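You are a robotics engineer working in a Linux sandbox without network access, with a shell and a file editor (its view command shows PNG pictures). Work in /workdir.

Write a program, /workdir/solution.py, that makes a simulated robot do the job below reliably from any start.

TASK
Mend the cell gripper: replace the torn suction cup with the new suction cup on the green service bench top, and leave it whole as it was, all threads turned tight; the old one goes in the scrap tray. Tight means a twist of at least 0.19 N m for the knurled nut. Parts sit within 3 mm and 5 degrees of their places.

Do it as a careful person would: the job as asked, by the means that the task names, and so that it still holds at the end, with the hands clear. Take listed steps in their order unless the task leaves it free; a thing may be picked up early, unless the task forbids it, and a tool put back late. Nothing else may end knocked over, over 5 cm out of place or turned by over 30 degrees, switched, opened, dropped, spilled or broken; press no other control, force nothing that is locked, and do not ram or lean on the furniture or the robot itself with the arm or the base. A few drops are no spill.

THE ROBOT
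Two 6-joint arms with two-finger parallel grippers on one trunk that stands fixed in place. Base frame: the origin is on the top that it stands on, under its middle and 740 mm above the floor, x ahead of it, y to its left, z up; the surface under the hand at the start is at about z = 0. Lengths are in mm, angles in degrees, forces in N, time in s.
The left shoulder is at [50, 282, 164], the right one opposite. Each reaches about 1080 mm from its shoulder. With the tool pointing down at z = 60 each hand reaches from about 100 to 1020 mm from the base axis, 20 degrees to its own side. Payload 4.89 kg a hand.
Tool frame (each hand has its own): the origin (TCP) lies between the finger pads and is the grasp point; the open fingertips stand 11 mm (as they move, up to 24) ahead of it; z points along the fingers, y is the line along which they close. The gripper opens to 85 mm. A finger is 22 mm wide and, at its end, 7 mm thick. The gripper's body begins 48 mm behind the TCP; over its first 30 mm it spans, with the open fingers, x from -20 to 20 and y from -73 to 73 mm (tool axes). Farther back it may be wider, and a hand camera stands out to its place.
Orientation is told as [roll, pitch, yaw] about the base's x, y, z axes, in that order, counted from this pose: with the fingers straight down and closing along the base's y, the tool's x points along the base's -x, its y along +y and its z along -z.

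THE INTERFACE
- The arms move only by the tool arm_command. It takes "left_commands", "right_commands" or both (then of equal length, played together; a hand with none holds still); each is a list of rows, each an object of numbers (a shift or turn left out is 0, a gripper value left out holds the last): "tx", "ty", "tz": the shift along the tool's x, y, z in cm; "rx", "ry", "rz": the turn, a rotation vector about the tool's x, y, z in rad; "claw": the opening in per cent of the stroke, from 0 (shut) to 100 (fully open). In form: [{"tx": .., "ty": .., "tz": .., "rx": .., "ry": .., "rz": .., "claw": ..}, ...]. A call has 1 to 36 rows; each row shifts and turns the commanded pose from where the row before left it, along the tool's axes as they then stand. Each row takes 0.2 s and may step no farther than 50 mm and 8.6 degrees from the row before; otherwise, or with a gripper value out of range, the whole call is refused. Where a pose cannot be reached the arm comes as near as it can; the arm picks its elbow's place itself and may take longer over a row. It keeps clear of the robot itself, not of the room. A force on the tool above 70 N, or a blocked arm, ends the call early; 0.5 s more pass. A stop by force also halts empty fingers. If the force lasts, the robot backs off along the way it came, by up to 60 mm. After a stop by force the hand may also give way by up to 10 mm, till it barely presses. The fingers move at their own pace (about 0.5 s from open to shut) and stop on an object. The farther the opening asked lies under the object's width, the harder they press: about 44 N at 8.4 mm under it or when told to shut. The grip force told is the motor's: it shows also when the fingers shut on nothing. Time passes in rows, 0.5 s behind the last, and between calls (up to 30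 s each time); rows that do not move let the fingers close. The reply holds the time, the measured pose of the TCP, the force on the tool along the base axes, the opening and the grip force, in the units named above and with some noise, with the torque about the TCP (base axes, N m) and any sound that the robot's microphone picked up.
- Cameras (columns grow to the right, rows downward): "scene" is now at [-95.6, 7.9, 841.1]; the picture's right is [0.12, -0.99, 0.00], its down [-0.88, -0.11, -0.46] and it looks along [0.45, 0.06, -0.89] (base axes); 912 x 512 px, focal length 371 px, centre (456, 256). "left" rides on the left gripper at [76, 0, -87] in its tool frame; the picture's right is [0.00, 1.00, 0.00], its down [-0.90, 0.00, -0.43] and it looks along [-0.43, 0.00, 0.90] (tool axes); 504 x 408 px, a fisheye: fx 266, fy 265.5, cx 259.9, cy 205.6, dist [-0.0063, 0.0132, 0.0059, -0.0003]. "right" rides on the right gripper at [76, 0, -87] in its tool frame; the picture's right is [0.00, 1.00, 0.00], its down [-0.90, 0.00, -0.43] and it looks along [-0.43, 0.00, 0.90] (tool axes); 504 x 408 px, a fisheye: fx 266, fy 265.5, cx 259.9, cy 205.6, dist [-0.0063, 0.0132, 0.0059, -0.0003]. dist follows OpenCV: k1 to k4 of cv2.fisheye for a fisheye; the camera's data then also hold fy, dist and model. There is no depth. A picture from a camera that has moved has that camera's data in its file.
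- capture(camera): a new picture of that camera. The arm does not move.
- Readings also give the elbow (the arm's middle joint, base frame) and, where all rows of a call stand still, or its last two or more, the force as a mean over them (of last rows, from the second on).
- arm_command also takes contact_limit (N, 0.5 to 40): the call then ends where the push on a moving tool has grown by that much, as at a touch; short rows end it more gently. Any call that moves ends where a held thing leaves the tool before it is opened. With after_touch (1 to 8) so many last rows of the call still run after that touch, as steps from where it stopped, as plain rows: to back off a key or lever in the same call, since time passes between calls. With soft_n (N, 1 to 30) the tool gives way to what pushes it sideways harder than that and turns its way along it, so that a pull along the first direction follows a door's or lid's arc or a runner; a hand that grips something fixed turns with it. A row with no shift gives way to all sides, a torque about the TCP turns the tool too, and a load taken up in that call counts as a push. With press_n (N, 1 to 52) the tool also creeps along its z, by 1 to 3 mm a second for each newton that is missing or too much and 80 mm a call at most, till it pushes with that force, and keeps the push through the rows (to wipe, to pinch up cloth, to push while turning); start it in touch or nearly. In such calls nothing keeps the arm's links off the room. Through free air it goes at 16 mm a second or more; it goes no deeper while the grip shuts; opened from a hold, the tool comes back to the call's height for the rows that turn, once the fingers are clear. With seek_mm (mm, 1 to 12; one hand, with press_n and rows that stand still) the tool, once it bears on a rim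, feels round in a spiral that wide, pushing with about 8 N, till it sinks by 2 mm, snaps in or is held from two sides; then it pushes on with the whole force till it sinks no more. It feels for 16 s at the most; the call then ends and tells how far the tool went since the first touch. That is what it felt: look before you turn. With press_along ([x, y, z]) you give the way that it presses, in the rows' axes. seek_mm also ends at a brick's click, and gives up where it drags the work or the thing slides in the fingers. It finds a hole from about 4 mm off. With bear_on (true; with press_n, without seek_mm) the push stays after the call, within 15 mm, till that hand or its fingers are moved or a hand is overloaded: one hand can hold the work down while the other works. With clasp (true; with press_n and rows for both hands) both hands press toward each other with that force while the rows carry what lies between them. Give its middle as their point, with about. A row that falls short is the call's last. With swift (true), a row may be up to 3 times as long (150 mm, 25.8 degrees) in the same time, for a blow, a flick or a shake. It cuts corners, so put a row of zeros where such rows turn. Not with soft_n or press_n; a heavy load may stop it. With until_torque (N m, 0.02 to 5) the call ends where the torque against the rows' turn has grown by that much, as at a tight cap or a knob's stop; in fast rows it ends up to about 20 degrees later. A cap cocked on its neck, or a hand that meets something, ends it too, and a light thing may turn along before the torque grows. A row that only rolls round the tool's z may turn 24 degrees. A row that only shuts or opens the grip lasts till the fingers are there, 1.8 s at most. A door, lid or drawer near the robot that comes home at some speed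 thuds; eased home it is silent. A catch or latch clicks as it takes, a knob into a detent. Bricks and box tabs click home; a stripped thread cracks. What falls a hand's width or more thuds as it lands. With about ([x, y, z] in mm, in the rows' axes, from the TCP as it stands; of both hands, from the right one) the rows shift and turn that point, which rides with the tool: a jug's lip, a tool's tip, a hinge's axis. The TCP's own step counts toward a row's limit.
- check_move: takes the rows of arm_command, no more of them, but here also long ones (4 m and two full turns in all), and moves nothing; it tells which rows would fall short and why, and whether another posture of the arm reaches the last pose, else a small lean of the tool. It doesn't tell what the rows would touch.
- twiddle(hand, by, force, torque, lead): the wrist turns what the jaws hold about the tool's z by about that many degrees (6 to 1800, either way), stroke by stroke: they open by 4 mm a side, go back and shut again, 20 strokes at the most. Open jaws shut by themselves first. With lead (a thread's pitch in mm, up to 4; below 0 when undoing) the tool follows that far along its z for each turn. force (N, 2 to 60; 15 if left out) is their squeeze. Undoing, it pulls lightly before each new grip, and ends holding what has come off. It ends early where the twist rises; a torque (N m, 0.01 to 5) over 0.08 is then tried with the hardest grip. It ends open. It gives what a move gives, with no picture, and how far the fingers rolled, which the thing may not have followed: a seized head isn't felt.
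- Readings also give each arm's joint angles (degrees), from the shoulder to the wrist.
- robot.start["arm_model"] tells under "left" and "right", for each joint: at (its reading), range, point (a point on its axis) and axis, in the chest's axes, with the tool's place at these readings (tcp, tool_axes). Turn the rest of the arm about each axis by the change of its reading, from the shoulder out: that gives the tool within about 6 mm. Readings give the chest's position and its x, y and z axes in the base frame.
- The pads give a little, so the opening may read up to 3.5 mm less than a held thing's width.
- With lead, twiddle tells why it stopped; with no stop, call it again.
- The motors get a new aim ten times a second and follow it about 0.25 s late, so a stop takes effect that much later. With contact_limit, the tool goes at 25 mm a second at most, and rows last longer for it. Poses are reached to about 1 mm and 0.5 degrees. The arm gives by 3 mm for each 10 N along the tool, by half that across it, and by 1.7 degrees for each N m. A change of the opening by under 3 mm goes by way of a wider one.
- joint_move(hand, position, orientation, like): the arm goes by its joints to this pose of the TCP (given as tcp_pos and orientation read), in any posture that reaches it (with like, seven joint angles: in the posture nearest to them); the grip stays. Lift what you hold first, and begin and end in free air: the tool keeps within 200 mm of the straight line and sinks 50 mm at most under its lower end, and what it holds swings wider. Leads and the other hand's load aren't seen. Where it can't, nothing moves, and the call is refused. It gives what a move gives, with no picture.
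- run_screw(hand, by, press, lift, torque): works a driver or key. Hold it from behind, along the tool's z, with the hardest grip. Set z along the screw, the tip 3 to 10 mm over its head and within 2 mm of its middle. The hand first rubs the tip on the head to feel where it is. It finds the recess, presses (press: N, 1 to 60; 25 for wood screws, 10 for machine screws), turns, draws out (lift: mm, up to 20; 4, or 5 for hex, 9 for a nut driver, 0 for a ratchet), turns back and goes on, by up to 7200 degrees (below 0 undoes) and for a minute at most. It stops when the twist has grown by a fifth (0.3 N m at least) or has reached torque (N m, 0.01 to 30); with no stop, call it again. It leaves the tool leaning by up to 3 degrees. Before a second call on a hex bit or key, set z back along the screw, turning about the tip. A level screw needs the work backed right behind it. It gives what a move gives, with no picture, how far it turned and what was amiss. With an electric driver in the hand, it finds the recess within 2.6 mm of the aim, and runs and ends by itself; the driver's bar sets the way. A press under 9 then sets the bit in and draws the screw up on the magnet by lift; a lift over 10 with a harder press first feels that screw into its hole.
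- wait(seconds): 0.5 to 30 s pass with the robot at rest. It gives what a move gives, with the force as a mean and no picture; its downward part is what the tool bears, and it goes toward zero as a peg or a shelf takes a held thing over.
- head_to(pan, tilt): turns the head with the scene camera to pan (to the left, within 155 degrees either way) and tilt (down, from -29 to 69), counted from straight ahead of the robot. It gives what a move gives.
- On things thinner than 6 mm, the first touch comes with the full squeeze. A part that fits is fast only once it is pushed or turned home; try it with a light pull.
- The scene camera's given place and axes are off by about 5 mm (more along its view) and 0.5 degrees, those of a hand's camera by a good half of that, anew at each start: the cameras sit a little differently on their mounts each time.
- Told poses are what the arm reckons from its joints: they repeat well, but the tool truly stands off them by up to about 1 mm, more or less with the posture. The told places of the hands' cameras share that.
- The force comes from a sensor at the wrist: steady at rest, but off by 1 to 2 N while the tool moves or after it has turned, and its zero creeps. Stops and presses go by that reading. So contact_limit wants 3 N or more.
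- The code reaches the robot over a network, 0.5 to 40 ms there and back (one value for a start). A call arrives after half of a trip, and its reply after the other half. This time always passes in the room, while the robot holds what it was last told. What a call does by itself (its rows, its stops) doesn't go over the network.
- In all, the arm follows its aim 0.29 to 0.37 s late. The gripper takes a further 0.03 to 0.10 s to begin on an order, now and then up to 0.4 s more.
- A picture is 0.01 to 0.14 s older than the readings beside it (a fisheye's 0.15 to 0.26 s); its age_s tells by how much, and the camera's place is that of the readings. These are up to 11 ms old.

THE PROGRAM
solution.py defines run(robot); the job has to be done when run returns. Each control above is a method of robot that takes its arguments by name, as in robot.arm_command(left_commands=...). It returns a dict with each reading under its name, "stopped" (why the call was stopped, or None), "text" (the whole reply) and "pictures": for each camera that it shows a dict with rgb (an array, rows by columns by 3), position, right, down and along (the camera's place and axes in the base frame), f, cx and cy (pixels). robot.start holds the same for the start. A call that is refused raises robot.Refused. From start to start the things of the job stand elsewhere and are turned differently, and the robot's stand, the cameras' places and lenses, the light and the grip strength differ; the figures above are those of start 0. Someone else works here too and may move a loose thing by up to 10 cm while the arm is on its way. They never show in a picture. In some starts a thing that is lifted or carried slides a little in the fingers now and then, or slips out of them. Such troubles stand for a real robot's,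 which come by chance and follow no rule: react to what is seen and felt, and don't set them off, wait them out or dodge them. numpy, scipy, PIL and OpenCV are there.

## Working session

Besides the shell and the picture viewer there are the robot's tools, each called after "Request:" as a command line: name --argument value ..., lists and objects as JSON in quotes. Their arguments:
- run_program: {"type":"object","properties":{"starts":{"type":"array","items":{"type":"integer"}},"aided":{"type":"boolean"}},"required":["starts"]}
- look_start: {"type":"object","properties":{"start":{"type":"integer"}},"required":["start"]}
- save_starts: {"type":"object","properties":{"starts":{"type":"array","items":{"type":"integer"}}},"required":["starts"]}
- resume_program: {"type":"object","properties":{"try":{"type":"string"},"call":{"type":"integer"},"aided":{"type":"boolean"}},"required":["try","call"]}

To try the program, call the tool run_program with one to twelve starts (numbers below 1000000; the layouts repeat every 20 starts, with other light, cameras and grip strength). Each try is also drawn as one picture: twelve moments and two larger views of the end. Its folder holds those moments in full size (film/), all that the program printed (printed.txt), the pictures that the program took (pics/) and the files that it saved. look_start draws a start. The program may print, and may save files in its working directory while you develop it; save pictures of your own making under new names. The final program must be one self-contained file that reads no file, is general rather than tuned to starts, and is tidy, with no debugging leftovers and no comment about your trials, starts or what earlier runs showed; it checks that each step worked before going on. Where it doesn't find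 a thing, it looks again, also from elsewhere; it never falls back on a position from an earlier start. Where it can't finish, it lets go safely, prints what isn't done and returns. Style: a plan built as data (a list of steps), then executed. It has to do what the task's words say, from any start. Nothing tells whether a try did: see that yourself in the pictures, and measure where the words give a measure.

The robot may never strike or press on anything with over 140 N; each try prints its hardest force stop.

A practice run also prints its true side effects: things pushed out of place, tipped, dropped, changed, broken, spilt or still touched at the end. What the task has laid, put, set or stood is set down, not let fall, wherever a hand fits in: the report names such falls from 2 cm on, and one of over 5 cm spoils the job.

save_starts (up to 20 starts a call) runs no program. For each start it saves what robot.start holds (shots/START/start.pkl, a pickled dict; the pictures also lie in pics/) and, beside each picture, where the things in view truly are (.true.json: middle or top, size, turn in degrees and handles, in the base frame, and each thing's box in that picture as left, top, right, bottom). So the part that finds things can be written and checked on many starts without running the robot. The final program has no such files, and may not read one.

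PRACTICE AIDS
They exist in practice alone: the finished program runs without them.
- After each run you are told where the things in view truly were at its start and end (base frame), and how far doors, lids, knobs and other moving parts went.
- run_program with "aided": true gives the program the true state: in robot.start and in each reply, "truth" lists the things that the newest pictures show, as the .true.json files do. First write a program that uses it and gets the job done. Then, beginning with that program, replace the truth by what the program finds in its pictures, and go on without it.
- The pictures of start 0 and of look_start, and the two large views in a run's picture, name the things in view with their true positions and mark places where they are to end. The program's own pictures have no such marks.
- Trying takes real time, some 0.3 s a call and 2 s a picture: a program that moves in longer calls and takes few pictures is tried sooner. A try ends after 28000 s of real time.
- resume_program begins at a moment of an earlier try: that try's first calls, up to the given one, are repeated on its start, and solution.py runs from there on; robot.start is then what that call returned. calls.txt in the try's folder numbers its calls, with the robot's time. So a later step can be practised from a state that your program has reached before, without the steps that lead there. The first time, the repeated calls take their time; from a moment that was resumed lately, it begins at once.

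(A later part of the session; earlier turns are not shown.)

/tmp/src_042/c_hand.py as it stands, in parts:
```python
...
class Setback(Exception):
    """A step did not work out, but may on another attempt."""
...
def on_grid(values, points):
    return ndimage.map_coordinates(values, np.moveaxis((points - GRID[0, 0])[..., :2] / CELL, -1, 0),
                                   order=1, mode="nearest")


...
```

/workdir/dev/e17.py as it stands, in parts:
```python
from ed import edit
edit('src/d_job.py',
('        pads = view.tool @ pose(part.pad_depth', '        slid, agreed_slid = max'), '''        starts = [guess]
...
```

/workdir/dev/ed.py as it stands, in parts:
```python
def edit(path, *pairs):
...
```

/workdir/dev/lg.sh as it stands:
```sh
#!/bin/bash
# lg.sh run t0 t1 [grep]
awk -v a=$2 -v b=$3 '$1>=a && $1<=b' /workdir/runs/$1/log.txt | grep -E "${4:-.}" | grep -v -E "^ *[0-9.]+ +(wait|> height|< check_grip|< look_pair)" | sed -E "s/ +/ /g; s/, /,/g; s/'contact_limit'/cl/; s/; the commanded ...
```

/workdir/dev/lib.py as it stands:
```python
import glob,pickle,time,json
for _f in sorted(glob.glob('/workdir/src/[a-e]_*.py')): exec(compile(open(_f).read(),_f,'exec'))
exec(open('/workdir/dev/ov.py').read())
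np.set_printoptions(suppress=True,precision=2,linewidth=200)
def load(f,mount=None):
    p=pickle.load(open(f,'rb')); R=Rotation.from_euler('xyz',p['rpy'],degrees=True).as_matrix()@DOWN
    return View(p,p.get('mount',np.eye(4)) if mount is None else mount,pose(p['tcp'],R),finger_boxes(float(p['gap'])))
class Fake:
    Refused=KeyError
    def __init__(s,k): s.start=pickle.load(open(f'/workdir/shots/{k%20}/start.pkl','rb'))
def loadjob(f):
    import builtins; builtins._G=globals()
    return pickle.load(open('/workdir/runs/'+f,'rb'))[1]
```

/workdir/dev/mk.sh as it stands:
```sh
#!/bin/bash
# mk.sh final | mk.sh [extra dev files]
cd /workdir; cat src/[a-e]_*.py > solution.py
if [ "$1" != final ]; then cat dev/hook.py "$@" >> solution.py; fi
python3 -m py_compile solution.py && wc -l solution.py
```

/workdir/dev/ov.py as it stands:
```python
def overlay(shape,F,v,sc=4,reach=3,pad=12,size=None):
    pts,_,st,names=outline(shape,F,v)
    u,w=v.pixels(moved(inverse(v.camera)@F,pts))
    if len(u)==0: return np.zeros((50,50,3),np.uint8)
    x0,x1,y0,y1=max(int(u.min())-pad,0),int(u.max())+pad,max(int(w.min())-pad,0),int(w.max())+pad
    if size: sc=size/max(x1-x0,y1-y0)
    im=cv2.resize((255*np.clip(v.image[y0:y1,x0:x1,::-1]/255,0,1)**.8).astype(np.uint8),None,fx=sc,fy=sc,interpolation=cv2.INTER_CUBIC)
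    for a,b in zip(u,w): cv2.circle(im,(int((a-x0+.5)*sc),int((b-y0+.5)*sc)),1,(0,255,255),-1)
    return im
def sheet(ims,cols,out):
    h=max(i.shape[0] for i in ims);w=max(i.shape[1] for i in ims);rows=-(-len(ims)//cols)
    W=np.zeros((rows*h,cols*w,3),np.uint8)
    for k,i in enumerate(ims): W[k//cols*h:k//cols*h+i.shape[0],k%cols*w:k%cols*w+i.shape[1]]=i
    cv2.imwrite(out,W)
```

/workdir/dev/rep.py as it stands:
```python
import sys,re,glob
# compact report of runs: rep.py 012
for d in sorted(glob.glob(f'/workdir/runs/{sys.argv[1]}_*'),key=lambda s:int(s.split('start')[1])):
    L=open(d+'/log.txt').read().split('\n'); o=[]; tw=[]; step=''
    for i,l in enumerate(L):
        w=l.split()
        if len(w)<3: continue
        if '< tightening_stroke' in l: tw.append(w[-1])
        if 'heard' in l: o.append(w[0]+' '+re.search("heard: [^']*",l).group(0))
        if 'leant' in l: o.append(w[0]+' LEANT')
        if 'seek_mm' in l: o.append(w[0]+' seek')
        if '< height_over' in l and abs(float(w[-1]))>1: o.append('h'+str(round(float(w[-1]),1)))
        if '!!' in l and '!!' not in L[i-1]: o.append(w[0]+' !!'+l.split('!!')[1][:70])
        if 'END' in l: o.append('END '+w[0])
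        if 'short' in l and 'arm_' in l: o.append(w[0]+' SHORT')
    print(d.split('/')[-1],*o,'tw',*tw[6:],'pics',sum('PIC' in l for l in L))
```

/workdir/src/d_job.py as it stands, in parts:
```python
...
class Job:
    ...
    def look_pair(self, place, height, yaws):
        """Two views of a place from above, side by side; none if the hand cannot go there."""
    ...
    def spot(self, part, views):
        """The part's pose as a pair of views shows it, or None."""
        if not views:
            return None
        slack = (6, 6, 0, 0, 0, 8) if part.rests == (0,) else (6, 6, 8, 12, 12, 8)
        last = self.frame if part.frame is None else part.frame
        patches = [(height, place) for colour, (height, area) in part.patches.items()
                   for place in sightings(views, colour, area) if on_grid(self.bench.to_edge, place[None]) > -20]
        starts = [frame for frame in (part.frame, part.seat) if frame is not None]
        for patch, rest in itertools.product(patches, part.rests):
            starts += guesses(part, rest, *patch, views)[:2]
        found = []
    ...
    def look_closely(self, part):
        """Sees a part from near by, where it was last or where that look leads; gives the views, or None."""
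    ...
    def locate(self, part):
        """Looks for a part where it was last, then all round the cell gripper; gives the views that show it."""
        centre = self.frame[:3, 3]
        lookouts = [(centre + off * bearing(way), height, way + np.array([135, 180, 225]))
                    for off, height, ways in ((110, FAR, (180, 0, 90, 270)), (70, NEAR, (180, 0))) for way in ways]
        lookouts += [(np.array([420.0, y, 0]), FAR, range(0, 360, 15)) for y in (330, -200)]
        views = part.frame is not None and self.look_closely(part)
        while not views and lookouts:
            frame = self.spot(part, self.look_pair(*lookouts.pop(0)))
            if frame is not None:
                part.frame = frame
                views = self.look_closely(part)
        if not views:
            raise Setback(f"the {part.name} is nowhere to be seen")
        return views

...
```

View /tmp/s.png

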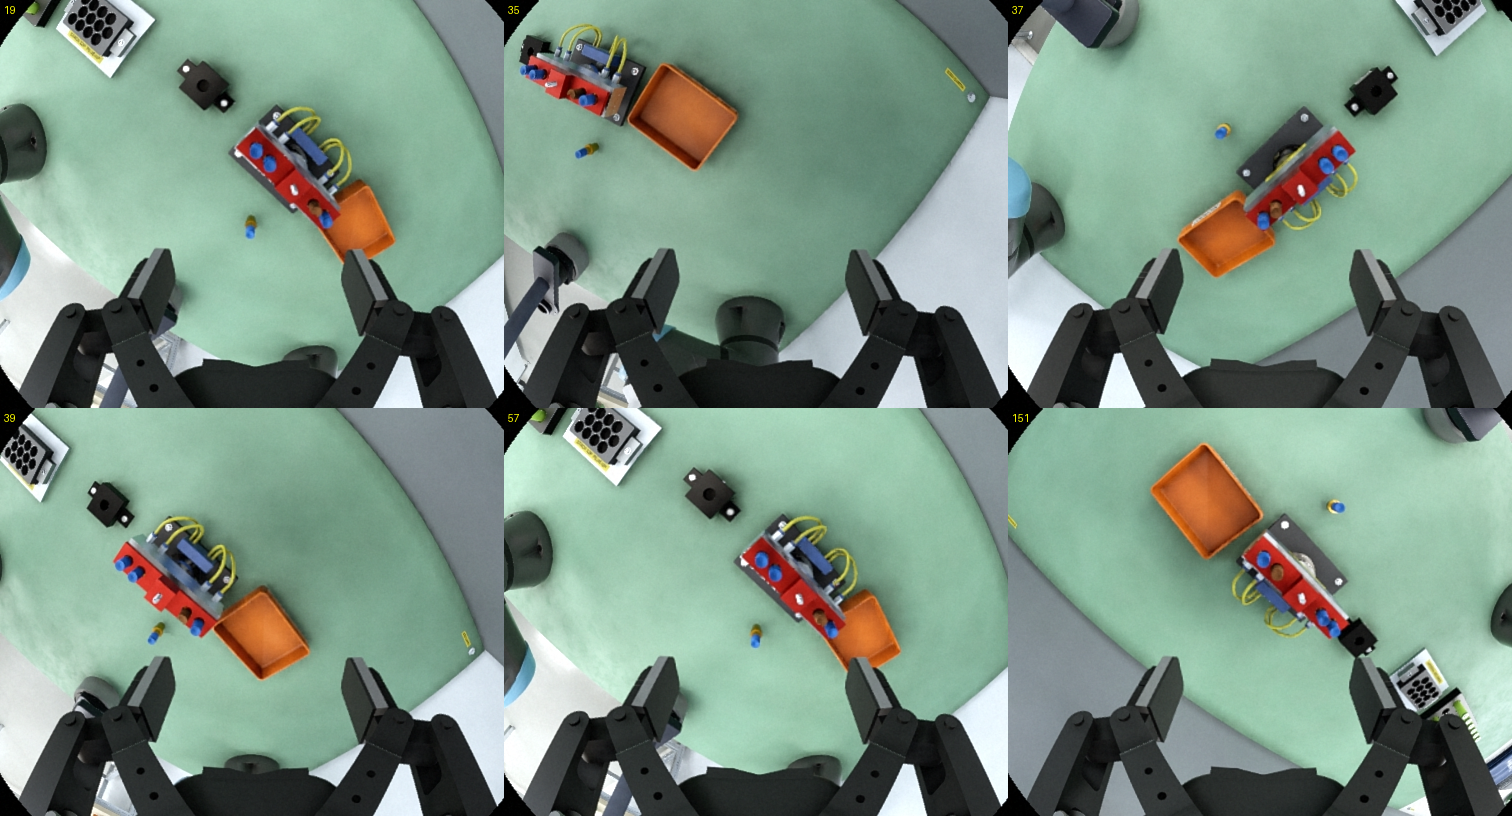

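```bash
cd /workdir; python3 - <<'E'
import sys; sys.path.insert(0,'dev')
from ed import edit
edit('src/d_job.py',
('''        views = part.frame is not None and self.look_closely(part)
''','''        if not views:
            raise Setback(f"the {part.name} is nowhere'''),
'''        last = part.frame
        views = last is not None and self.look_closely(part)
        while not views and lookouts:
            part.frame = self.spot(part, self.look_pair(*lookouts.pop(0)))
            views = part.frame is not None and self.look_closely(part)
            if not views:
                part.frame = last
''')
E
cat dev/inj.py; dev/mk.sh dev/inj.py
```

```text
# dev: forced drops
import os as _os, random as _random
_start = int(_os.getcwd().split('start')[-1]) if 'start' in _os.getcwd() else None
_I = dict(load=None, left=None, rng=None)
def inject(r, name, k):
    j = _S['job']
    if j is None: return
    if _I['rng'] is None:
        _I['rng'] = _random.Random(str(r.start['left_tcp_pos']) + str(r.start['pictures']['scene']['rgb'].sum())); _I['n'] = {}
    rng = _I['rng']; part = j.hand.load
    if part is not _I['load']:
        _I['load'] = part; _I['left'] = None
        if part is not None and _I['n'].get(part.name, 0) < 1 and rng.random() < DROP.get(part.name, 0): _I['left'] = rng.uniform(30, 260)
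    rows = k.get('left_commands')
    if _I['left'] is None or not rows or 'seek_mm' in k: return
    for i, row in enumerate(rows):
        _I['left'] -= 10 * np.linalg.norm([row.get(a, 0) for a in ('tx', 'ty', 'tz')])
        if _I['left'] < 0:
            if i: r.arm_command(**{**k, 'left_commands': rows[:i]})
            k['left_commands'] = rows[i:]
            l = r.arm_command(left_commands=[{'claw': (j.hand.gap + 9) / .85}, {'tz': 0.}, {'tz': 0.}]); r.arm_command(left_commands=[{'claw': 0}])
            log('!! DROP', part.name, l['left_tcp_pos']); _I['left'] = None; _I['n'][part.name] = _I['n'].get(part.name, 0) + 1
            k['left_commands'] = [{'tz': 0.}] if r.wait(seconds=.5)['left_finger_gap'] < 5 else rows[i:]
            return
DROP = {'nut': .8, 'plate': .7, 'torn cup': .3, 'new cup': .8}
1558 solution.py
```

Request:
run_program --starts '[608,609,610,611,613,614,617,619,600,602,605,607]' --aided true

```text
start 608: the program ran to its end; ended at 761 s after 563 calls; force stops 0; side effects: none; picture: runs/045_start608/film.png
truly, at the start (base frame, mm): suction cup middle [418.0, 59.0, 90.0], turned -90.0 degrees; suction cup middle [418.0, 80.0, 90.0], turned -90.0 degrees; suction cup middle [341.0, 24.0, 26.0], turned -46.0 degrees; suction cup middle [418.0, -37.0, 90.0], turned -90.0 degrees; retaining plate middle [418.0, 21.0, 98.0], turned -90.0 degrees; knurled nut middle [418.0, 21.0, 115.0], turned -90.0 degrees; torn suction cup middle [418.0, -17.0, 90.0], turned -90.0 degrees; grip scrap top [418.0, -169.0, 4.0], turned -90.0 degrees; scrap tray middle [418.0, -169.0, 18.0], turned -90.0 degrees
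truly, at the end (base frame, mm): suction cup middle [418.0, 59.0, 90.0], turned -90.0 degrees; suction cup middle [418.0, 79.0, 90.0], turned -90.0 degrees; suction cup middle [418.0, -17.0, 90.0], turned 14.0 degrees; suction cup middle [418.0, -38.0, 90.0], turned -90.0 degrees; retaining plate middle [419.0, 21.0, 98.0], turned -90.0 degrees; knurled nut middle [418.0, 21.0, 115.0], turned -129.0 degrees; torn suction cup middle [419.0, -169.0, 30.0], turned -100.0 degrees; grip scrap top [418.0, -169.0, 4.0], turned -90.0 degrees; scrap tray middle [418.0, -169.0, 18.0], turned -90.0 degrees
set the nut aside: the nut slipped out of the fingers
seat the new cup: the new cup slipped out of the fingers
seat the new cup: the fingers met something on the way to the new cup
seat the new cup: the fingers met something on the way to the new cup
put the retaining plate back: the plate slipped out of the fingers
The nut is tight at 0.33 N m.
The cell gripper is mended.

start 609: the program ran to its end; ended at 569 s after 436 calls; force stops 0; side effects: none; picture: runs/045_start609/film.png
truly, at the start (base frame, mm): suction cup middle [418.0, 59.0, 90.0], turned -90.0 degrees; suction cup middle [418.0, 80.0, 90.0], turned -90.0 degrees; suction cup middle [510.0, 65.0, 26.0], turned 90.0 degrees; suction cup middle [418.0, -37.0, 90.0], turned -90.0 degrees; retaining plate middle [418.0, 21.0, 98.0], turned -90.0 degrees; knurled nut middle [418.0, 21.0, 115.0], turned -90.0 degrees; torn suction cup middle [418.0, -17.0, 90.0], turned -90.0 degrees; grip scrap top [459.0, -123.0, 4.0], turned 96.0 degrees; scrap tray middle [459.0, -123.0, 18.0], turned 96.0 degrees; battery cell middle [404.0, 511.0, 37.0], turned 107.0 degrees; battery cell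 middle [404.0, 543.0, 37.0], turned 40.0 degrees
truly, at the end (base frame, mm): suction cup middle [418.0, 59.0, 90.0], turned -90.0 degrees; suction cup middle [418.0, 80.0, 90.0], turned -90.0 degrees; suction cup middle [418.0, -17.0, 90.0], turned 159.0 degrees; suction cup middle [418.0, -38.0, 90.0], turned -90.0 degrees; retaining plate middle [418.0, 21.0, 98.0], turned -90.0 degrees; knurled nut middle [418.0, 21.0, 115.0], turned -90.0 degrees; torn suction cup middle [459.0, -123.0, 30.0], turned -95.0 degrees; grip scrap top [459.0, -123.0, 4.0], turned 96.0 degrees; scrap tray middle [459.0, -123.0, 18.0], turned 96.0 degrees
set the retaining plate aside: the plate slipped out of the fingers
The nut is tight at 0.34 N m.
The cell gripper is mended.

start 610: the program ran to its end; ended at 750 s after 549 calls; force stops 1, the hardest at 70 N; side effects: none; picture: runs/045_start610/film.png
truly, at the start (base frame, mm): suction cup middle [418.0, 59.0, 90.0], turned -90.0 degrees; suction cup middle [418.0, 80.0, 90.0], turned -90.0 degrees; suction cup middle [278.0, 103.0, 26.0], turned -21.0 degrees; suction cup middle [418.0, -37.0, 90.0], turned -90.0 degrees; retaining plate middle [418.0, 21.0, 98.0], turned -90.0 degrees; knurled nut middle [418.0, 21.0, 115.0], turned -90.0 degrees; torn suction cup middle [418.0, -17.0, 90.0], turned -90.0 degrees; grip scrap top [458.0, -101.0, 4.0], turned -179.0 degrees; scrap tray middle [458.0, -101.0, 18.0], turned -179.0 degrees
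truly, at the end (base frame, mm): suction cup middle [418.0, 59.0, 90.0], turned -90.0 degrees; suction cup middle [418.0, 80.0, 90.0], turned -90.0 degrees; suction cup middle [418.0, -17.0, 90.0], turned -38.0 degrees; suction cup middle [418.0, -38.0, 90.0], turned -90.0 degrees; retaining plate middle [419.0, 21.0, 98.0], turned -90.0 degrees; knurled nut middle [418.0, 21.0, 115.0], turned 58.0 degrees; torn suction cup middle [460.0, -101.0, 30.0], turned -103.0 degrees; grip scrap top [458.0, -101.0, 4.0], turned -179.0 degrees; scrap tray middle [458.0, -101.0, 18.0], turned -179.0 degrees
set the nut aside: the nut slipped out of the fingers
set the retaining plate aside: the plate slipped out of the fingers
set the retaining plate aside: the plate slipped out of the fingers
The nut is tight at 0.31 N m.
The cell gripper is mended.

start 611: the program ran to its end; ended at 603 s after 460 calls; force stops 0; side effects: none; picture: runs/045_start611/film.png
truly, at the start (base frame, mm): suction cup middle [418.0, 59.0, 90.0], turned -90.0 degrees; suction cup middle [418.0, 80.0, 90.0], turned -90.0 degrees; suction cup middle [316.0, -42.0, 26.0], turned 140.0 degrees; suction cup middle [418.0, -37.0, 90.0], turned -90.0 degrees; retaining plate middle [418.0, 21.0, 98.0], turned -90.0 degrees; knurled nut middle [418.0, 21.0, 115.0], turned -90.0 degrees; torn suction cup middle [418.0, -17.0, 90.0], turned -90.0 degrees; grip scrap top [418.0, -169.0, 4.0], turned -90.0 degrees; scrap tray middle [418.0, -169.0, 18.0], turned -90.0 degrees
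truly, at the end (base frame, mm): suction cup middle [418.0, 59.0, 90.0], turned -90.0 degrees; suction cup middle [418.0, 79.0, 90.0], turned -90.0 degrees; suction cup middle [419.0, -17.0, 90.0], turned -159.0 degrees; suction cup middle [418.0, -38.0, 90.0], turned -90.0 degrees; retaining plate middle [418.0, 21.0, 98.0], turned -90.0 degrees; knurled nut middle [418.0, 21.0, 115.0], turned -109.0 degrees; torn suction cup middle [418.0, -170.0, 30.0], turned -118.0 degrees; grip scrap top [418.0, -169.0, 4.0], turned -90.0 degrees; scrap tray middle [418.0, -169.0, 18.0], turned -90.0 degrees
set the nut aside: the nut slipped out of the fingers
seat the new cup: the new cup slipped out of the fingers
put the retaining plate back: the plate slipped out of the fingers
The nut is tight at 0.31 N m.
The cell gripper is mended.

start 613: the program ran to its end; ended at 692 s after 511 calls; force stops 0; side effects: none; picture: runs/045_start613/film.png
truly, at the start (base frame, mm): suction cup middle [368.0, 9.0, 90.0], turned -90.0 degrees; suction cup middle [368.0, 30.0, 90.0], turned -90.0 degrees; suction cup middle [344.0, 166.0, 27.0], turned 140.0 degrees; suction cup middle [368.0, -87.0, 90.0], turned -90.0 degrees; retaining plate middle [368.0, -29.0, 98.0], turned -90.0 degrees; knurled nut middle [368.0, -29.0, 115.0], turned -90.0 degrees; torn suction cup middle [368.0, -67.0, 90.0], turned -90.0 degrees; grip scrap top [368.0, -219.0, 4.0], turned -90.0 degrees; scrap tray middle [368.0, -219.0, 18.0], turned -90.0 degrees; battery cell middle [354.0, 461.0, 37.0], turned 107.0 degrees
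truly, at the end (base frame, mm): suction cup middle [368.0, 9.0, 90.0], turned -90.0 degrees; suction cup middle [368.0, 29.0, 90.0], turned -90.0 degrees; suction cup middle [368.0, -67.0, 90.0], turned -49.0 degrees; suction cup middle [368.0, -88.0, 90.0], turned -90.0 degrees; retaining plate middle [368.0, -29.0, 98.0], turned -90.0 degrees; knurled nut middle [368.0, -29.0, 115.0], turned -150.0 degrees; torn suction cup middle [368.0, -219.0, 30.0], turned -100.0 degrees; grip scrap top [368.0, -219.0, 4.0], turned -90.0 degrees; scrap tray middle [368.0, -219.0, 18.0], turned -90.0 degrees
set the nut aside: the nut slipped out of the fingers
set the retaining plate aside: the plate slipped out of the fingers
seat the new cup: the new cup slipped out of the fingers
The nut is tight at 0.35 N m.
The cell gripper is mended.

start 614: the program ran to its end; ended at 637 s after 485 calls; force stops 0; side effects: none; picture: runs/045_start614/film.png
truly, at the start (base frame, mm): suction cup middle [318.0, 9.0, 90.0], turned -90.0 degrees; suction cup middle [318.0, 30.0, 90.0], turned -90.0 degrees; suction cup middle [246.0, 88.0, 26.0], turned -140.0 degrees; suction cup middle [318.0, -87.0, 90.0], turned -90.0 degrees; retaining plate middle [318.0, -29.0, 98.0], turned -90.0 degrees; knurled nut middle [318.0, -29.0, 115.0], turned -90.0 degrees; torn suction cup middle [318.0, -67.0, 90.0], turned -90.0 degrees; grip scrap top [361.0, -165.0, 4.0], turned -165.0 degrees; scrap tray middle [361.0, -165.0, 18.0], turned -165.0 degrees
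truly, at the end (base frame, mm): suction cup middle [318.0, 9.0, 90.0], turned -90.0 degrees; suction cup middle [318.0, 29.0, 90.0], turned -90.0 degrees; suction cup middle [318.0, -67.0, 90.0], turned -144.0 degrees; suction cup middle [318.0, -87.0, 90.0], turned -90.0 degrees; retaining plate middle [319.0, -29.0, 98.0], turned -90.0 degrees; knurled nut middle [318.0, -29.0, 115.0], turned -133.0 degrees; torn suction cup middle [361.0, -165.0, 30.0], turned -95.0 degrees; grip scrap top [361.0, -165.0, 4.0], turned -165.0 degrees; scrap tray middle [361.0, -165.0, 18.0], turned -165.0 degrees
set the nut aside: the nut slipped out of the fingers
put the torn cup in the scrap tray: the torn cup slipped out of the fingers
seat the new cup: the new cup slipped out of the fingers
put the retaining plate back: the plate is no longer where it was seen
put the retaining plate back: the plate slipped out of the fingers
The nut is tight at 0.30 N m.
The cell gripper is mended.

start 617: the program ran to its end; ended at 803 s after 805 calls; force stops 0; side effects: none; picture: runs/045_start617/film.png
truly, at the start (base frame, mm): suction cup middle [318.0, 59.0, 90.0], turned -90.0 degrees; suction cup middle [318.0, 80.0, 90.0], turned -90.0 degrees; suction cup middle [234.0, 156.0, 26.0], turned 115.0 degrees; suction cup middle [318.0, -37.0, 90.0], turned -90.0 degrees; retaining plate middle [318.0, 21.0, 98.0], turned -90.0 degrees; knurled nut middle [318.0, 21.0, 115.0], turned -90.0 degrees; torn suction cup middle [318.0, -17.0, 90.0], turned -90.0 degrees; grip scrap top [318.0, -169.0, 4.0], turned -90.0 degrees; scrap tray middle [318.0, -169.0, 18.0], turned -90.0 degrees
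truly, at the end (base frame, mm): suction cup middle [318.0, 59.0, 90.0], turned -90.0 degrees; suction cup middle [318.0, 79.0, 90.0], turned -90.0 degrees; suction cup middle [234.0, 156.0, 26.0], turned 115.0 degrees; suction cup middle [318.0, -38.0, 90.0], turned -90.0 degrees; retaining plate middle [601.0, 37.0, 10.0], turned -102.0 degrees; knurled nut middle [193.0, 19.0, 8.0], turned -64.0 degrees; torn suction cup middle [318.0, -17.0, 90.0], turned -90.0 degrees; grip scrap top [318.0, -169.0, 4.0], turned -90.0 degrees; scrap tray middle [318.0, -169.0, 18.0], turned -90.0 degrees
set the retaining plate aside: the plate slipped out of the fingers
set the retaining plate aside: the plate is nowhere to be seen
set the retaining plate aside: the plate is nowhere to be seen
set the retaining plate aside: the plate is nowhere to be seen
set the retaining plate aside: the plate is nowhere to be seen
set the retaining plate aside: the plate is nowhere to be seen
set the retaining plate aside: the plate is nowhere to be seen
set the retaining plate aside: the plate is nowhere to be seen
set the retaining plate aside: the plate is nowhere to be seen
set the retaining plate aside: the plate is nowhere to be seen
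Not done: set the retaining plate aside; put the torn cup in the scrap tray; seat the new cup; put the retaining plate back; set the nut on its stud; turn the nut tight; check the finished work

start 619: the program ran to its end; ended at 2670 s after 2454 calls; force stops 0; side effects: none; picture: runs/045_start619/film.png
truly, at the start (base frame, mm): suction cup middle [318.0, 59.0, 90.0], turned -90.0 degrees; suction cup middle [318.0, 80.0, 90.0], turned -90.0 degrees; suction cup middle [260.0, -42.0, 26.0], turned -4.0 degrees; suction cup middle [318.0, -37.0, 90.0], turned -90.0 degrees; retaining plate middle [318.0, 21.0, 98.0], turned -90.0 degrees; knurled nut middle [318.0, 21.0, 115.0], turned -90.0 degrees; torn suction cup middle [318.0, -17.0, 90.0], turned -90.0 degrees; grip scrap top [318.0, -169.0, 4.0], turned -90.0 degrees; scrap tray middle [318.0, -169.0, 18.0], turned -90.0 degrees
truly, at the end (base frame, mm): suction cup middle [318.0, 59.0, 90.0], turned -90.0 degrees; suction cup middle [318.0, 80.0, 90.0], turned -90.0 degrees; suction cup middle [318.0, -18.0, 90.0], turned -40.0 degrees; suction cup middle [318.0, -38.0, 90.0], turned -90.0 degrees; retaining plate middle [319.0, 21.0, 98.0], turned -90.0 degrees; knurled nut middle [470.0, 24.0, 13.0], turned 178.0 degrees; torn suction cup middle [318.0, -209.0, 13.0], turned 172.0 degrees; grip scrap top [319.0, -206.0, 4.0], turned -90.0 degrees; scrap tray middle [319.0, -206.0, 18.0], turned -90.0 degrees
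set the nut aside: the nut slipped out of the fingers
set the nut aside: the nut does not lift freely
set the nut aside: the nut does not lift freely
set the nut aside: the nut does not lift freely
set the nut aside: the nut does not lift freely
set the retaining plate aside: the plate slipped out of the fingers
put the torn cup in the scrap tray: the torn cup slipped out of the fingers
seat the new cup: the new cup slipped out of the fingers
set the nut on its stud: the nut is nowhere to be seen
set the nut on its stud: the arm did not get to its aim
set the nut on its stud: the nut is nowhere to be seen
set the nut on its stud: the nut is nowhere to be seen
set the nut on its stud: the nut is nowhere to be seen
set the nut on its stud: the nut is nowhere to be seen
set the nut on its stud: the arm did not get to its aim
set the nut on its stud: the nut is nowhere to be seen
set the nut on its stud: the nut is nowhere to be seen
set the nut on its stud: the nut is nowhere to be seen
Not done: set the nut on its stud; turn the nut tight; check the finished work

start 600: the program ran to its end; ended at 845 s after 654 calls; force stops 0; side effects: none; picture: runs/045_start600/film.png
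truly, at the start (base frame, mm): suction cup middle [368.0, 59.0, 90.0], turned -90.0 degrees; suction cup middle [368.0, 80.0, 90.0], turned -90.0 degrees; suction cup middle [263.0, -11.0, 26.0], turned -177.0 degrees; suction cup middle [368.0, -37.0, 90.0], turned -90.0 degrees; retaining plate middle [368.0, 21.0, 98.0], turned -90.0 degrees; knurled nut middle [368.0, 21.0, 115.0], turned -90.0 degrees; torn suction cup middle [368.0, -17.0, 90.0], turned -90.0 degrees; grip scrap top [379.0, -137.0, 4.0], turned -99.0 degrees; scrap tray middle [379.0, -137.0, 18.0], turned -99.0 degrees; battery cell middle [354.0, 511.0, 37.0], turned 107.0 degrees
truly, at the end (base frame, mm): suction cup middle [368.0, 59.0, 90.0], turned -90.0 degrees; suction cup middle [368.0, 79.0, 90.0], turned -90.0 degrees; suction cup middle [368.0, -17.0, 90.0], turned -171.0 degrees; suction cup middle [368.0, -38.0, 90.0], turned -90.0 degrees; retaining plate middle [368.0, 22.0, 98.0], turned -90.0 degrees; knurled nut middle [368.0, 21.0, 115.0], turned -99.0 degrees; torn suction cup middle [380.0, -142.0, 30.0], turned -88.0 degrees; grip scrap top [379.0, -137.0, 4.0], turned -99.0 degrees; scrap tray middle [379.0, -137.0, 18.0], turned -99.0 degrees
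set the nut aside: the nut slipped out of the fingers
set the retaining plate aside: the plate slipped out of the fingers
put the torn cup in the scrap tray: the torn cup slipped out of the fingers
put the torn cup in the scrap tray: the torn cup is nowhere to be seen
seat the new cup: the new cup slipped out of the fingers
The nut is tight at 0.33 N m.
The cell gripper is mended.

start 602: the program ran to its end; ended at 788 s after 576 calls; force stops 0; side effects: none; picture: runs/045_start602/film.png
truly, at the start (base frame, mm): suction cup middle [268.0, 9.0, 90.0], turned -90.0 degrees; suction cup middle [268.0, 30.0, 90.0], turned -90.0 degrees; suction cup middle [306.0, 134.0, 26.0], turned 30.0 degrees; suction cup middle [268.0, -87.0, 90.0], turned -90.0 degrees; retaining plate middle [268.0, -29.0, 98.0], turned -90.0 degrees; knurled nut middle [268.0, -29.0, 115.0], turned -90.0 degrees; torn suction cup middle [268.0, -67.0, 90.0], turned -90.0 degrees; grip scrap top [267.0, -185.0, 4.0], turned 17.0 degrees; scrap tray middle [267.0, -185.0, 18.0], turned 17.0 degrees
truly, at the end (base frame, mm): suction cup middle [268.0, 9.0, 90.0], turned -90.0 degrees; suction cup middle [268.0, 29.0, 90.0], turned -91.0 degrees; suction cup middle [268.0, -68.0, 90.0], turned 8.0 degrees; suction cup middle [268.0, -88.0, 90.0], turned -90.0 degrees; retaining plate middle [269.0, -30.0, 98.0], turned -90.0 degrees; knurled nut middle [268.0, -29.0, 115.0], turned -125.0 degrees; torn suction cup middle [267.0, -186.0, 30.0], turned -81.0 degrees; grip scrap top [267.0, -185.0, 4.0], turned 17.0 degrees; scrap tray middle [267.0, -185.0, 18.0], turned 17.0 degrees
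set the retaining plate aside: the plate slipped out of the fingers
seat the new cup: the new cup slipped out of the fingers
put the retaining plate back: the plate slipped out of the fingers
put the retaining plate back: the plate is no longer where it was seen
set the nut on its stud: the nut slipped out of the fingers
The nut is tight at 0.30 N m.
The cell gripper is mended.

start 605: the program ran to its end; ended at 682 s after 495 calls; force stops 0; side effects: none; picture: runs/045_start605/film.png
truly, at the start (base frame, mm): suction cup middle [368.0, 59.0, 90.0], turned -90.0 degrees; suction cup middle [368.0, 80.0, 90.0], turned -90.0 degrees; suction cup middle [218.0, 79.0, 26.0], turned -66.0 degrees; suction cup middle [368.0, -37.0, 90.0], turned -90.0 degrees; retaining plate middle [368.0, 21.0, 98.0], turned -90.0 degrees; knurled nut middle [368.0, 21.0, 115.0], turned -90.0 degrees; torn suction cup middle [368.0, -17.0, 90.0], turned -90.0 degrees; grip scrap top [317.0, -115.0, 4.0], turned 153.0 degrees; scrap tray middle [317.0, -115.0, 18.0], turned 153.0 degrees
truly, at the end (base frame, mm): suction cup middle [368.0, 59.0, 90.0], turned -90.0 degrees; suction cup middle [368.0, 80.0, 90.0], turned -90.0 degrees; suction cup middle [368.0, -17.0, 90.0], turned -23.0 degrees; suction cup middle [368.0, -38.0, 90.0], turned -90.0 degrees; retaining plate middle [368.0, 21.0, 98.0], turned -90.0 degrees; knurled nut middle [368.0, 21.0, 115.0], turned -60.0 degrees; torn suction cup middle [318.0, -115.0, 30.0], turned -97.0 degrees; grip scrap top [317.0, -115.0, 4.0], turned 153.0 degrees; scrap tray middle [317.0, -115.0, 18.0], turned 153.0 degrees
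set the retaining plate aside: the plate slipped out of the fingers
seat the new cup: the new cup slipped out of the fingers
set the nut on its stud: the nut slipped out of the fingers
The nut is tight at 0.30 N m.
The cell gripper is mended.

start 607: the program ran to its end; ended at 712 s after 517 calls; force stops 0; side effects: grip cup worn was dropped, not set down; picture: runs/045_start607/film.png
truly, at the start (base frame, mm): suction cup middle [268.0, 59.0, 90.0], turned -90.0 degrees; suction cup middle [268.0, 80.0, 90.0], turned -90.0 degrees; suction cup middle [184.0, 142.0, 26.0], turned -42.0 degrees; suction cup middle [268.0, -37.0, 90.0], turned -90.0 degrees; retaining plate middle [268.0, 21.0, 98.0], turned -90.0 degrees; knurled nut middle [268.0, 21.0, 115.0], turned -90.0 degrees; torn suction cup middle [268.0, -17.0, 90.0], turned -90.0 degrees; grip scrap top [268.0, -169.0, 4.0], turned -90.0 degrees
truly, at the end (base frame, mm): suction cup middle [268.0, 59.0, 90.0], turned -90.0 degrees; suction cup middle [268.0, 79.0, 90.0], turned -90.0 degrees; suction cup middle [268.0, -17.0, 90.0], turned -62.0 degrees; suction cup middle [268.0, -38.0, 90.0], turned -90.0 degrees; retaining plate middle [269.0, 21.0, 98.0], turned -90.0 degrees; knurled nut middle [268.0, 21.0, 115.0], turned 142.0 degrees; torn suction cup middle [268.0, -132.0, 30.0], turned -98.0 degrees; grip scrap top [268.0, -169.0, 4.0], turned -90.0 degrees; scrap tray middle [268.0, -169.0, 18.0], turned -90.0 degrees
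put the torn cup in the scrap tray: the torn cup slipped out of the fingers
seat the new cup: the new cup slipped out of the fingers
set the nut on its stud: the nut slipped out of the fingers
set the nut on its stud: the nut slipped out of the fingers
The nut is tight at 0.29 N m.
The cell gripper is mended.
```

```bash
cd /workdir; dev/mk.sh final >/dev/null; python3 dev/rep.py 045 | grep -E "610|617" | cut -c1-900; t=$(grep "DROP" runs/045_start617/log.txt | awk '{print $1}'); W=170 dev/lg.sh 045_start617 $t 260 "DROP|look_pair|PIC|fit|spot|!!" | sed -E 's/suct.*reta/reta/; s/; knur.*//' | head -60
```

```text
045_start610 150.5 !! DROP nut [399.3, 21.4, 189.7] 155.8 !! carry Setback('the nut slipped out of the fingers') 184.3 !! pick Setback('the plate slipped out of the fingers') 214.9 !! DROP plate [541.0, 58.7, 228.0] 221.4 !! carry Setback('the plate slipped out of the fingers') h8.4 576.3 seek h-2.0 END 750.4 tw 0.0352 0.313 pics 56
045_start617 163.5 !! DROP plate [389.7, 20.7, 227.9] 169.6 !! carry Setback('the plate slipped out of the fingers') 234.0 !! locate Setback('the plate is nowhere to be seen') 305.1 !! locate Setback('the plate is nowhere to be seen') 375.6 !! locate Setback('the plate is nowhere to be seen') 447.4 !! locate Setback('the plate is nowhere to be seen') 517.5 !! locate Setback('the plate is nowhere to be seen') 589.5 !! locate Setback('the plate is nowhere to be seen') 660.0 !! locate Setback('the plate is nowhere to be seen') 731.3 !! locate Setback('the plate is nowhere to be seen') 801.6 !! locate Setback('the plate is nowhere to be seen') END 802.6 tw pics 186
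 163.5 !! DROP plate [389.7,20.7,227.9]
 169.6 !! carry Setback('the plate slipped out of the fingers')
 169.6 !! stand_aside Setback('the plate slipped out of the fingers')
 169.6 !! set_aside Setback('the plate slipped out of the fingers')
 169.6 > look_pair . [389.7 20.7 13. ] 160 .
 173.9 PIC v009 reta [601,37,10] t0 y-102.0
 176.0 PIC v010 reta [601,37,10] t0 y-102.0
 176.0 > spot . plate [2]
 176.0 fit 2 (6,6,8,12,12,8) (<[389.7 20.7 0. ] tilt 0.0 yaw 89.9>,0)
 176.0 fit 2 (6,6,8,12,12,8) (<[317.3 21.2 88. ] tilt 0.0 yaw 89.9>,0)
 176.0 fit 2 (6,6,8,12,12,8) (<[599.7 36.4 1.2] tilt 0.3 yaw 77.6>,0.985)
 176.0 fit 2 (6,6,8,12,12,8) (<[599.7 36.4 1.2] tilt 0.3 yaw 77.6>,0.985)
 176.0 fit 2 (6,6,8,12,12,8) (<[591. 37.9 12.9] tilt 107.7 yaw 79.1>,0.725)
 176.0 fit 2 (6,6,8,12,12,8) (<[591.2 38. 12.5] tilt 107.7 yaw 78.2>,0.705)
 176.0 fit 2 (6,6,8,12,12,8) (<[599.6 36.4 7.5] tilt 179.7 yaw 77.6>,0.74)
 176.0 fit 2 (6,6,8,12,12,8) (<[599.6 36.4 7.6] tilt 179.6 yaw 77.5>,0.74)
 176.0 fit 2 (3,3,0.2,0,0,3) (<[600.5 36.4 0.1] tilt 0.0 yaw 77.9>,0.986)
 176.0 < spot <[600.5 36.4 0.1] tilt 0.0 yaw 77.9>
 176.0 > look_pair . [600.5 36.4 13.1] 160 .
 176.0 > look_pair . [207.3 21.2 0. ] 290 [315 360 405]
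 181.4 PIC v011 reta [601,37,10] t0 y-102.0
 183.5 PIC v012 reta [601,37,10] t0 y-102.0
 183.5 > spot . plate [2]
 183.5 fit 2 (6,6,8,12,12,8) (<[601. 36.1 0.7] tilt 0.8 yaw 78.2>,0.904)
 183.5 fit 2 (6,6,8,12,12,8) (<[317.3 21.2 88. ] tilt 0.0 yaw 89.9>,0)
 183.5 fit 2 (3,3,0.2,0,0,3) (<[601.6 35.9 0. ] tilt 0.0 yaw 77.9>,0.904)
 183.5 < spot <[601.6 35.9 0. ] tilt 0.0 yaw 77.9>
 183.5 > look_pair . [601.6 35.9 13. ] 160 .
 183.5 > look_pair . [427.3 21.2 0. ] 290 [135 180 225]
 189.3 PIC v013 reta [601,37,10] t0 y-102.0
 191.4 PIC v014 reta [601,37,10] t0 y-102.0
 191.4 > spot . plate [2]
 191.4 fit 2 (6,6,8,12,12,8) (<[389.7 20.7 0. ] tilt 0.0 yaw 89.9>,0)
 191.4 fit 2 (6,6,8,12,12,8) (<[317.3 21.2 88. ] tilt 0.0 yaw 89.9>,0)
 191.4 fit 2 (6,6,8,12,12,8) (<[600.6 20.6 -5.8] tilt 21.4 yaw 75.3>,0.562)
 191.4 fit 2 (6,6,8,12,12,8) (<[600.7 15.9 -8.1] tilt 24.5 yaw 73.6>,0.536)
 191.4 fit 2 (6,6,8,12,12,8) (<[600.6 10.2 11.9] tilt 83.2 yaw -96.0>,0.333)
 191.4 fit 2 (6,6,8,12,12,8) (<[590. 21.2 15.3] tilt 133.3 yaw 83.6>,0.514)
 191.4 fit 2 (6,6,8,12,12,8) (<[593.8 15.1 7.3] tilt 158.4 yaw 78.7>,0.586)
 191.4 fit 2 (6,6,8,12,12,8) (<[593.8 14.7 7.2] tilt 158.4 yaw 78.1>,0.586)
 191.4 > look_pair . [317.3 131.2 0. ] 290 [225 270 315]
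 195.9 PIC v015 reta [601,37,10] t0 y-102.0
 197.9 PIC v016 reta [601,37,10] t0 y-102.0
 197.9 > spot . plate [2]
 197.9 fit 2 (6,6,8,12,12,8) (<[389.7 20.7 0. ] tilt 0.0 yaw 89.9>,0)
 197.9 fit 2 (6,6,8,12,12,8) (<[317.3 21.2 88. ] tilt 0.0 yaw 89.9>,0)
 197.9 > look_pair . [317.3 -88.8 0. ] 290 [405 450 495]
 203.8 PIC v017 reta [601,37,10] t0 y-102.0
 205.8 PIC v018 reta [601,37,10] t0 y-102.0
 205.8 > spot . plate [2]
 205.8 fit 2 (6,6,8,12,12,8) (<[389.7 20.7 0. ] tilt 0.0 yaw 89.9>,0)
 205.8 fit 2 (6,6,8,12,12,8) (<[317.3 21.2 88. ] tilt 0.0 yaw 89.9>,0)
 205.8 > look_pair . [247.3 21.2 0. ] 160 [315 360 405]
 209.0 PIC v019 reta [601,37,10] t0 y-102.0
 211.1 PIC v020 reta [601,37,10] t0 y-102.0
 211.1 > spot . plate [2]
 211.1 fit 2 (6,6,8,12,12,8) (<[389.7 20.7 0. ] tilt 0.0 yaw 89.9>,0)
 211.1 fit 2 (6,6,8,12,12,8) (<[317.3 21.2 88. ] tilt 0.0 yaw 89.9>,0)
 211.1 > look_pair . [387.3 21.2 0. ] 160 [135 180 225]
 217.4 PIC v021 reta [601,37,10] t0 y-102.0
```

```bash
cd /workdir; grep -n -E "70 N|above|overload|too high|blocked" runs/045_start610/log.txt | cut -c1-400
```

```text
268: 184.3      arm_ l 12 {'contact_limit': 15} [417.9, 20.9, 148.0] [0.1, -0.2, 89.8] [-1.8, 0.8, 3.0] [-0.12, -0.03, -0.01] 0.0 33.1 ['stopped in row 10 (left hand): the force on the tool passed its limit at 70 N (the readings are from after the stop); the commanded pose is now the measured one']
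```

```bash
cd /workdir; W=260 dev/lg.sh 045_start610 172 200 | grep -v " fit " | sed -E 's/suct.*reta/reta/' | head -40; cat > /tmp/t.py <<'E'
exec(open('/workdir/dev/lib.py').read())
for run in sorted(glob.glob('runs/045_*')):
    n=[l.split()[2] for l in open(run+'/log.txt') if 'SAVED' in l and 'unscrew' in l][0]
    j=loadjob(f'{run[5:]}/job{n}.pkl'); xs=np.arange(400,800.); e=on_grid(j.bench.to_edge,np.c_[xs,xs*0+30,xs*0])
    print(run,j.frame[:2,3],'edge at',xs[(e>-24).argmin()])
E
python3 /tmp/t.py
```

```text
 172.3 a 1 [246.9,70.2,160.0] [0.1,-0.1,90.3] [0.6,-0.4,0.7] [0.07,0.09,0.0] 44.0 0.0 
 173.3 a 1 [246.2,70.2,189.8] [0.1,0.0,90.3] [0.4,0.2,-0.3] [-0.02,0.06,-0.01] 44.0 0.0 
 174.8 a 4 [417.9,21.4,190.4] [-0.1,-0.2,89.8] [0.0,0.1,0.3] [-0.02,-0.02,0.01] 44.0 0.0 
 175.7 a 1 [417.1,20.4,163.8] [-0.2,-0.2,89.8] [0.2,-0.1,0.5] [0.01,0.04,0.03] 44.0 0.1 
 176.8 a 1 {cl: 10} [417.5,21.3,153.3] [0.2,0.4,90.3] [-0.2,-1.0,-0.2] [0.15,-0.04,-0.01] 44.0 0.1 
 178.8 a 7 {cl: 6.0} [418.3,21.0,122.8] [-0.2,-0.2,89.8] [0.3,0.3,-0.6] [-0.03,0.04,-0.01] 44.0 0.0 
 180.1 a 3 {cl: 6.0} [417.0,20.8,117.9] [0.3,-0.2,89.8] [0.1,-0.1,0.0] [0.02,0.02,0.01] 44.0 0.0 
 181.9 a 1 [417.3,20.8,118.1] [0.2,-0.1,89.8] [2.3,0.2,0.5] [-0.02,0.06,0.01] 32.0 42.6 
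 184.3 a 12 {cl: 15} [417.9,20.9,148.0] [0.1,-0.2,89.8] [-1.8,0.8,3.0] [-0.12,-0.03,-0.01] 0.0 33.1 ['stopped in row 10 : the force on the tool passed its limit at 70 N (the readings are from after the stop)
 184.3 !! pick Setback('the plate slipped out of the fingers')
 184.3 !! set_aside Setback('the plate slipped out of the fingers')
 184.3 SAVED 129 set_aside plate
 184.3 > set_aside . plate
 184.3 > locate . plate
 184.3 > look_pair . [417.9 20.9 13. ] 160 .
 185.2 a 1 [418.1,21.1,188.9] [0.0,-0.1,89.9] [-0.6,0.4,-0.5] [-0.07,-0.08,-0.02] 0.0 33.1 
 186.7 a 1 [418.1,21.1,189.2] [0.0,-0.1,89.9] [-0.2,-0.2,0.4] [0.02,-0.03,-0.03] 85.2 0.0 
 187.8 a 2 [457.8,71.0,190.6] [0.1,0.0,89.8] [-0.4,-0.9,0.9] [0.13,-0.07,-0.01] 85.2 0.1 
 188.7 a 1 [457.9,70.8,159.7] [0.1,-0.2,89.9] [-0.6,-0.2,0.9] [0.02,-0.09,0.01] 85.2 0.0 
 189.7 PIC v016 reta [418,21,98] t0 y-90.0; knur [286,20,8] t180 y-129.0; torn [418,-17,90] t0 y-90.0; scra [458,-101,18] t0 y-179.0
 190.8 a 2 [378.5,70.6,159.6] [-0.2,-0.1,90.4] [-0.4,1.0,-0.2] [-0.13,-0.04,-0.01] 85.2 0.0 
 191.8 PIC v017 reta [418,21,98] t0 y-90.0; knur [286,20,8] t180 y-129.0; torn [418,-17,90] t0 y-90.0; scra [458,-101,18] t0 y-179.0
 191.8 > spot . plate [2]
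 191.8 < spot <[417.5 21.6 88.1] tilt 0.4 yaw 89.9>
 191.8 < locate [2]
 191.8 > pick . plate
 191.8 > locate . plate
 191.8 > look_pair . [417.5 21.6 101.1] 160 .
 193.4 a 1 [378.0,70.8,190.4] [0.0,-0.1,90.4] [-0.7,-0.3,-0.4] [0.04,-0.12,-0.03] 85.2 0.0 
 194.5 a 2 [457.9,71.6,189.8] [0.2,-0.1,89.8] [-0.7,-0.6,0.3] [0.06,-0.11,-0.01] 85.2 0.0 
 195.4 a 1 [457.4,70.8,160.2] [0.0,0.4,89.8] [0.0,0.1,0.7] [-0.01,0.0,0.0] 85.2 0.1 
 196.4 PIC v018 reta [418,21,98] t0 y-90.0; knur [286,20,8] t180 y-129.0; torn [418,-17,90] t0 y-90.0; scra [458,-101,18] t0 y-179.0
 197.5 a 2 [377.3,71.6,159.8] [-0.2,-0.1,90.4] [-0.8,-0.1,0.6] [0.04,-0.1,-0.01] 85.2 0.0 
 198.5 PIC v019 reta [418,21,98] t0 y-90.0; knur [286,20,8] t180 y-129.0; torn [418,-17,90] t0 y-90.0; scra [458,-101,18] t0 y-179.0
 198.5 > spot . plate [2]
 198.5 < spot <[417.4 21.5 88.2] tilt 0.5 yaw 89.9>
 198.5 < locate [2]
runs/045_start600 [367.85  20.3 ] edge at 711.0
runs/045_start602 [267.76 -28.61] edge at 611.0
runs/045_start605 [368.48  21.85] edge at 723.0
runs/045_start607 [268.25  21.86] edge at 607.0
runs/045_start608 [418.98  20.71] edge at 755.0
runs/045_start609 [417.08  21.35] edge at 767.0
runs/045_start610 [417.68  21.07] edge at 763.0
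runs/045_start611 [418.    21.47] edge at 763.0
runs/045_start613 [367.29 -29.08] edge at 703.0
runs/045_start614 [317.94 -28.53] edge at 659.0
runs/045_start617 [317.28  21.18] edge at 659.0
runs/045_start619 [317.3   20.48] edge at 671.0
```

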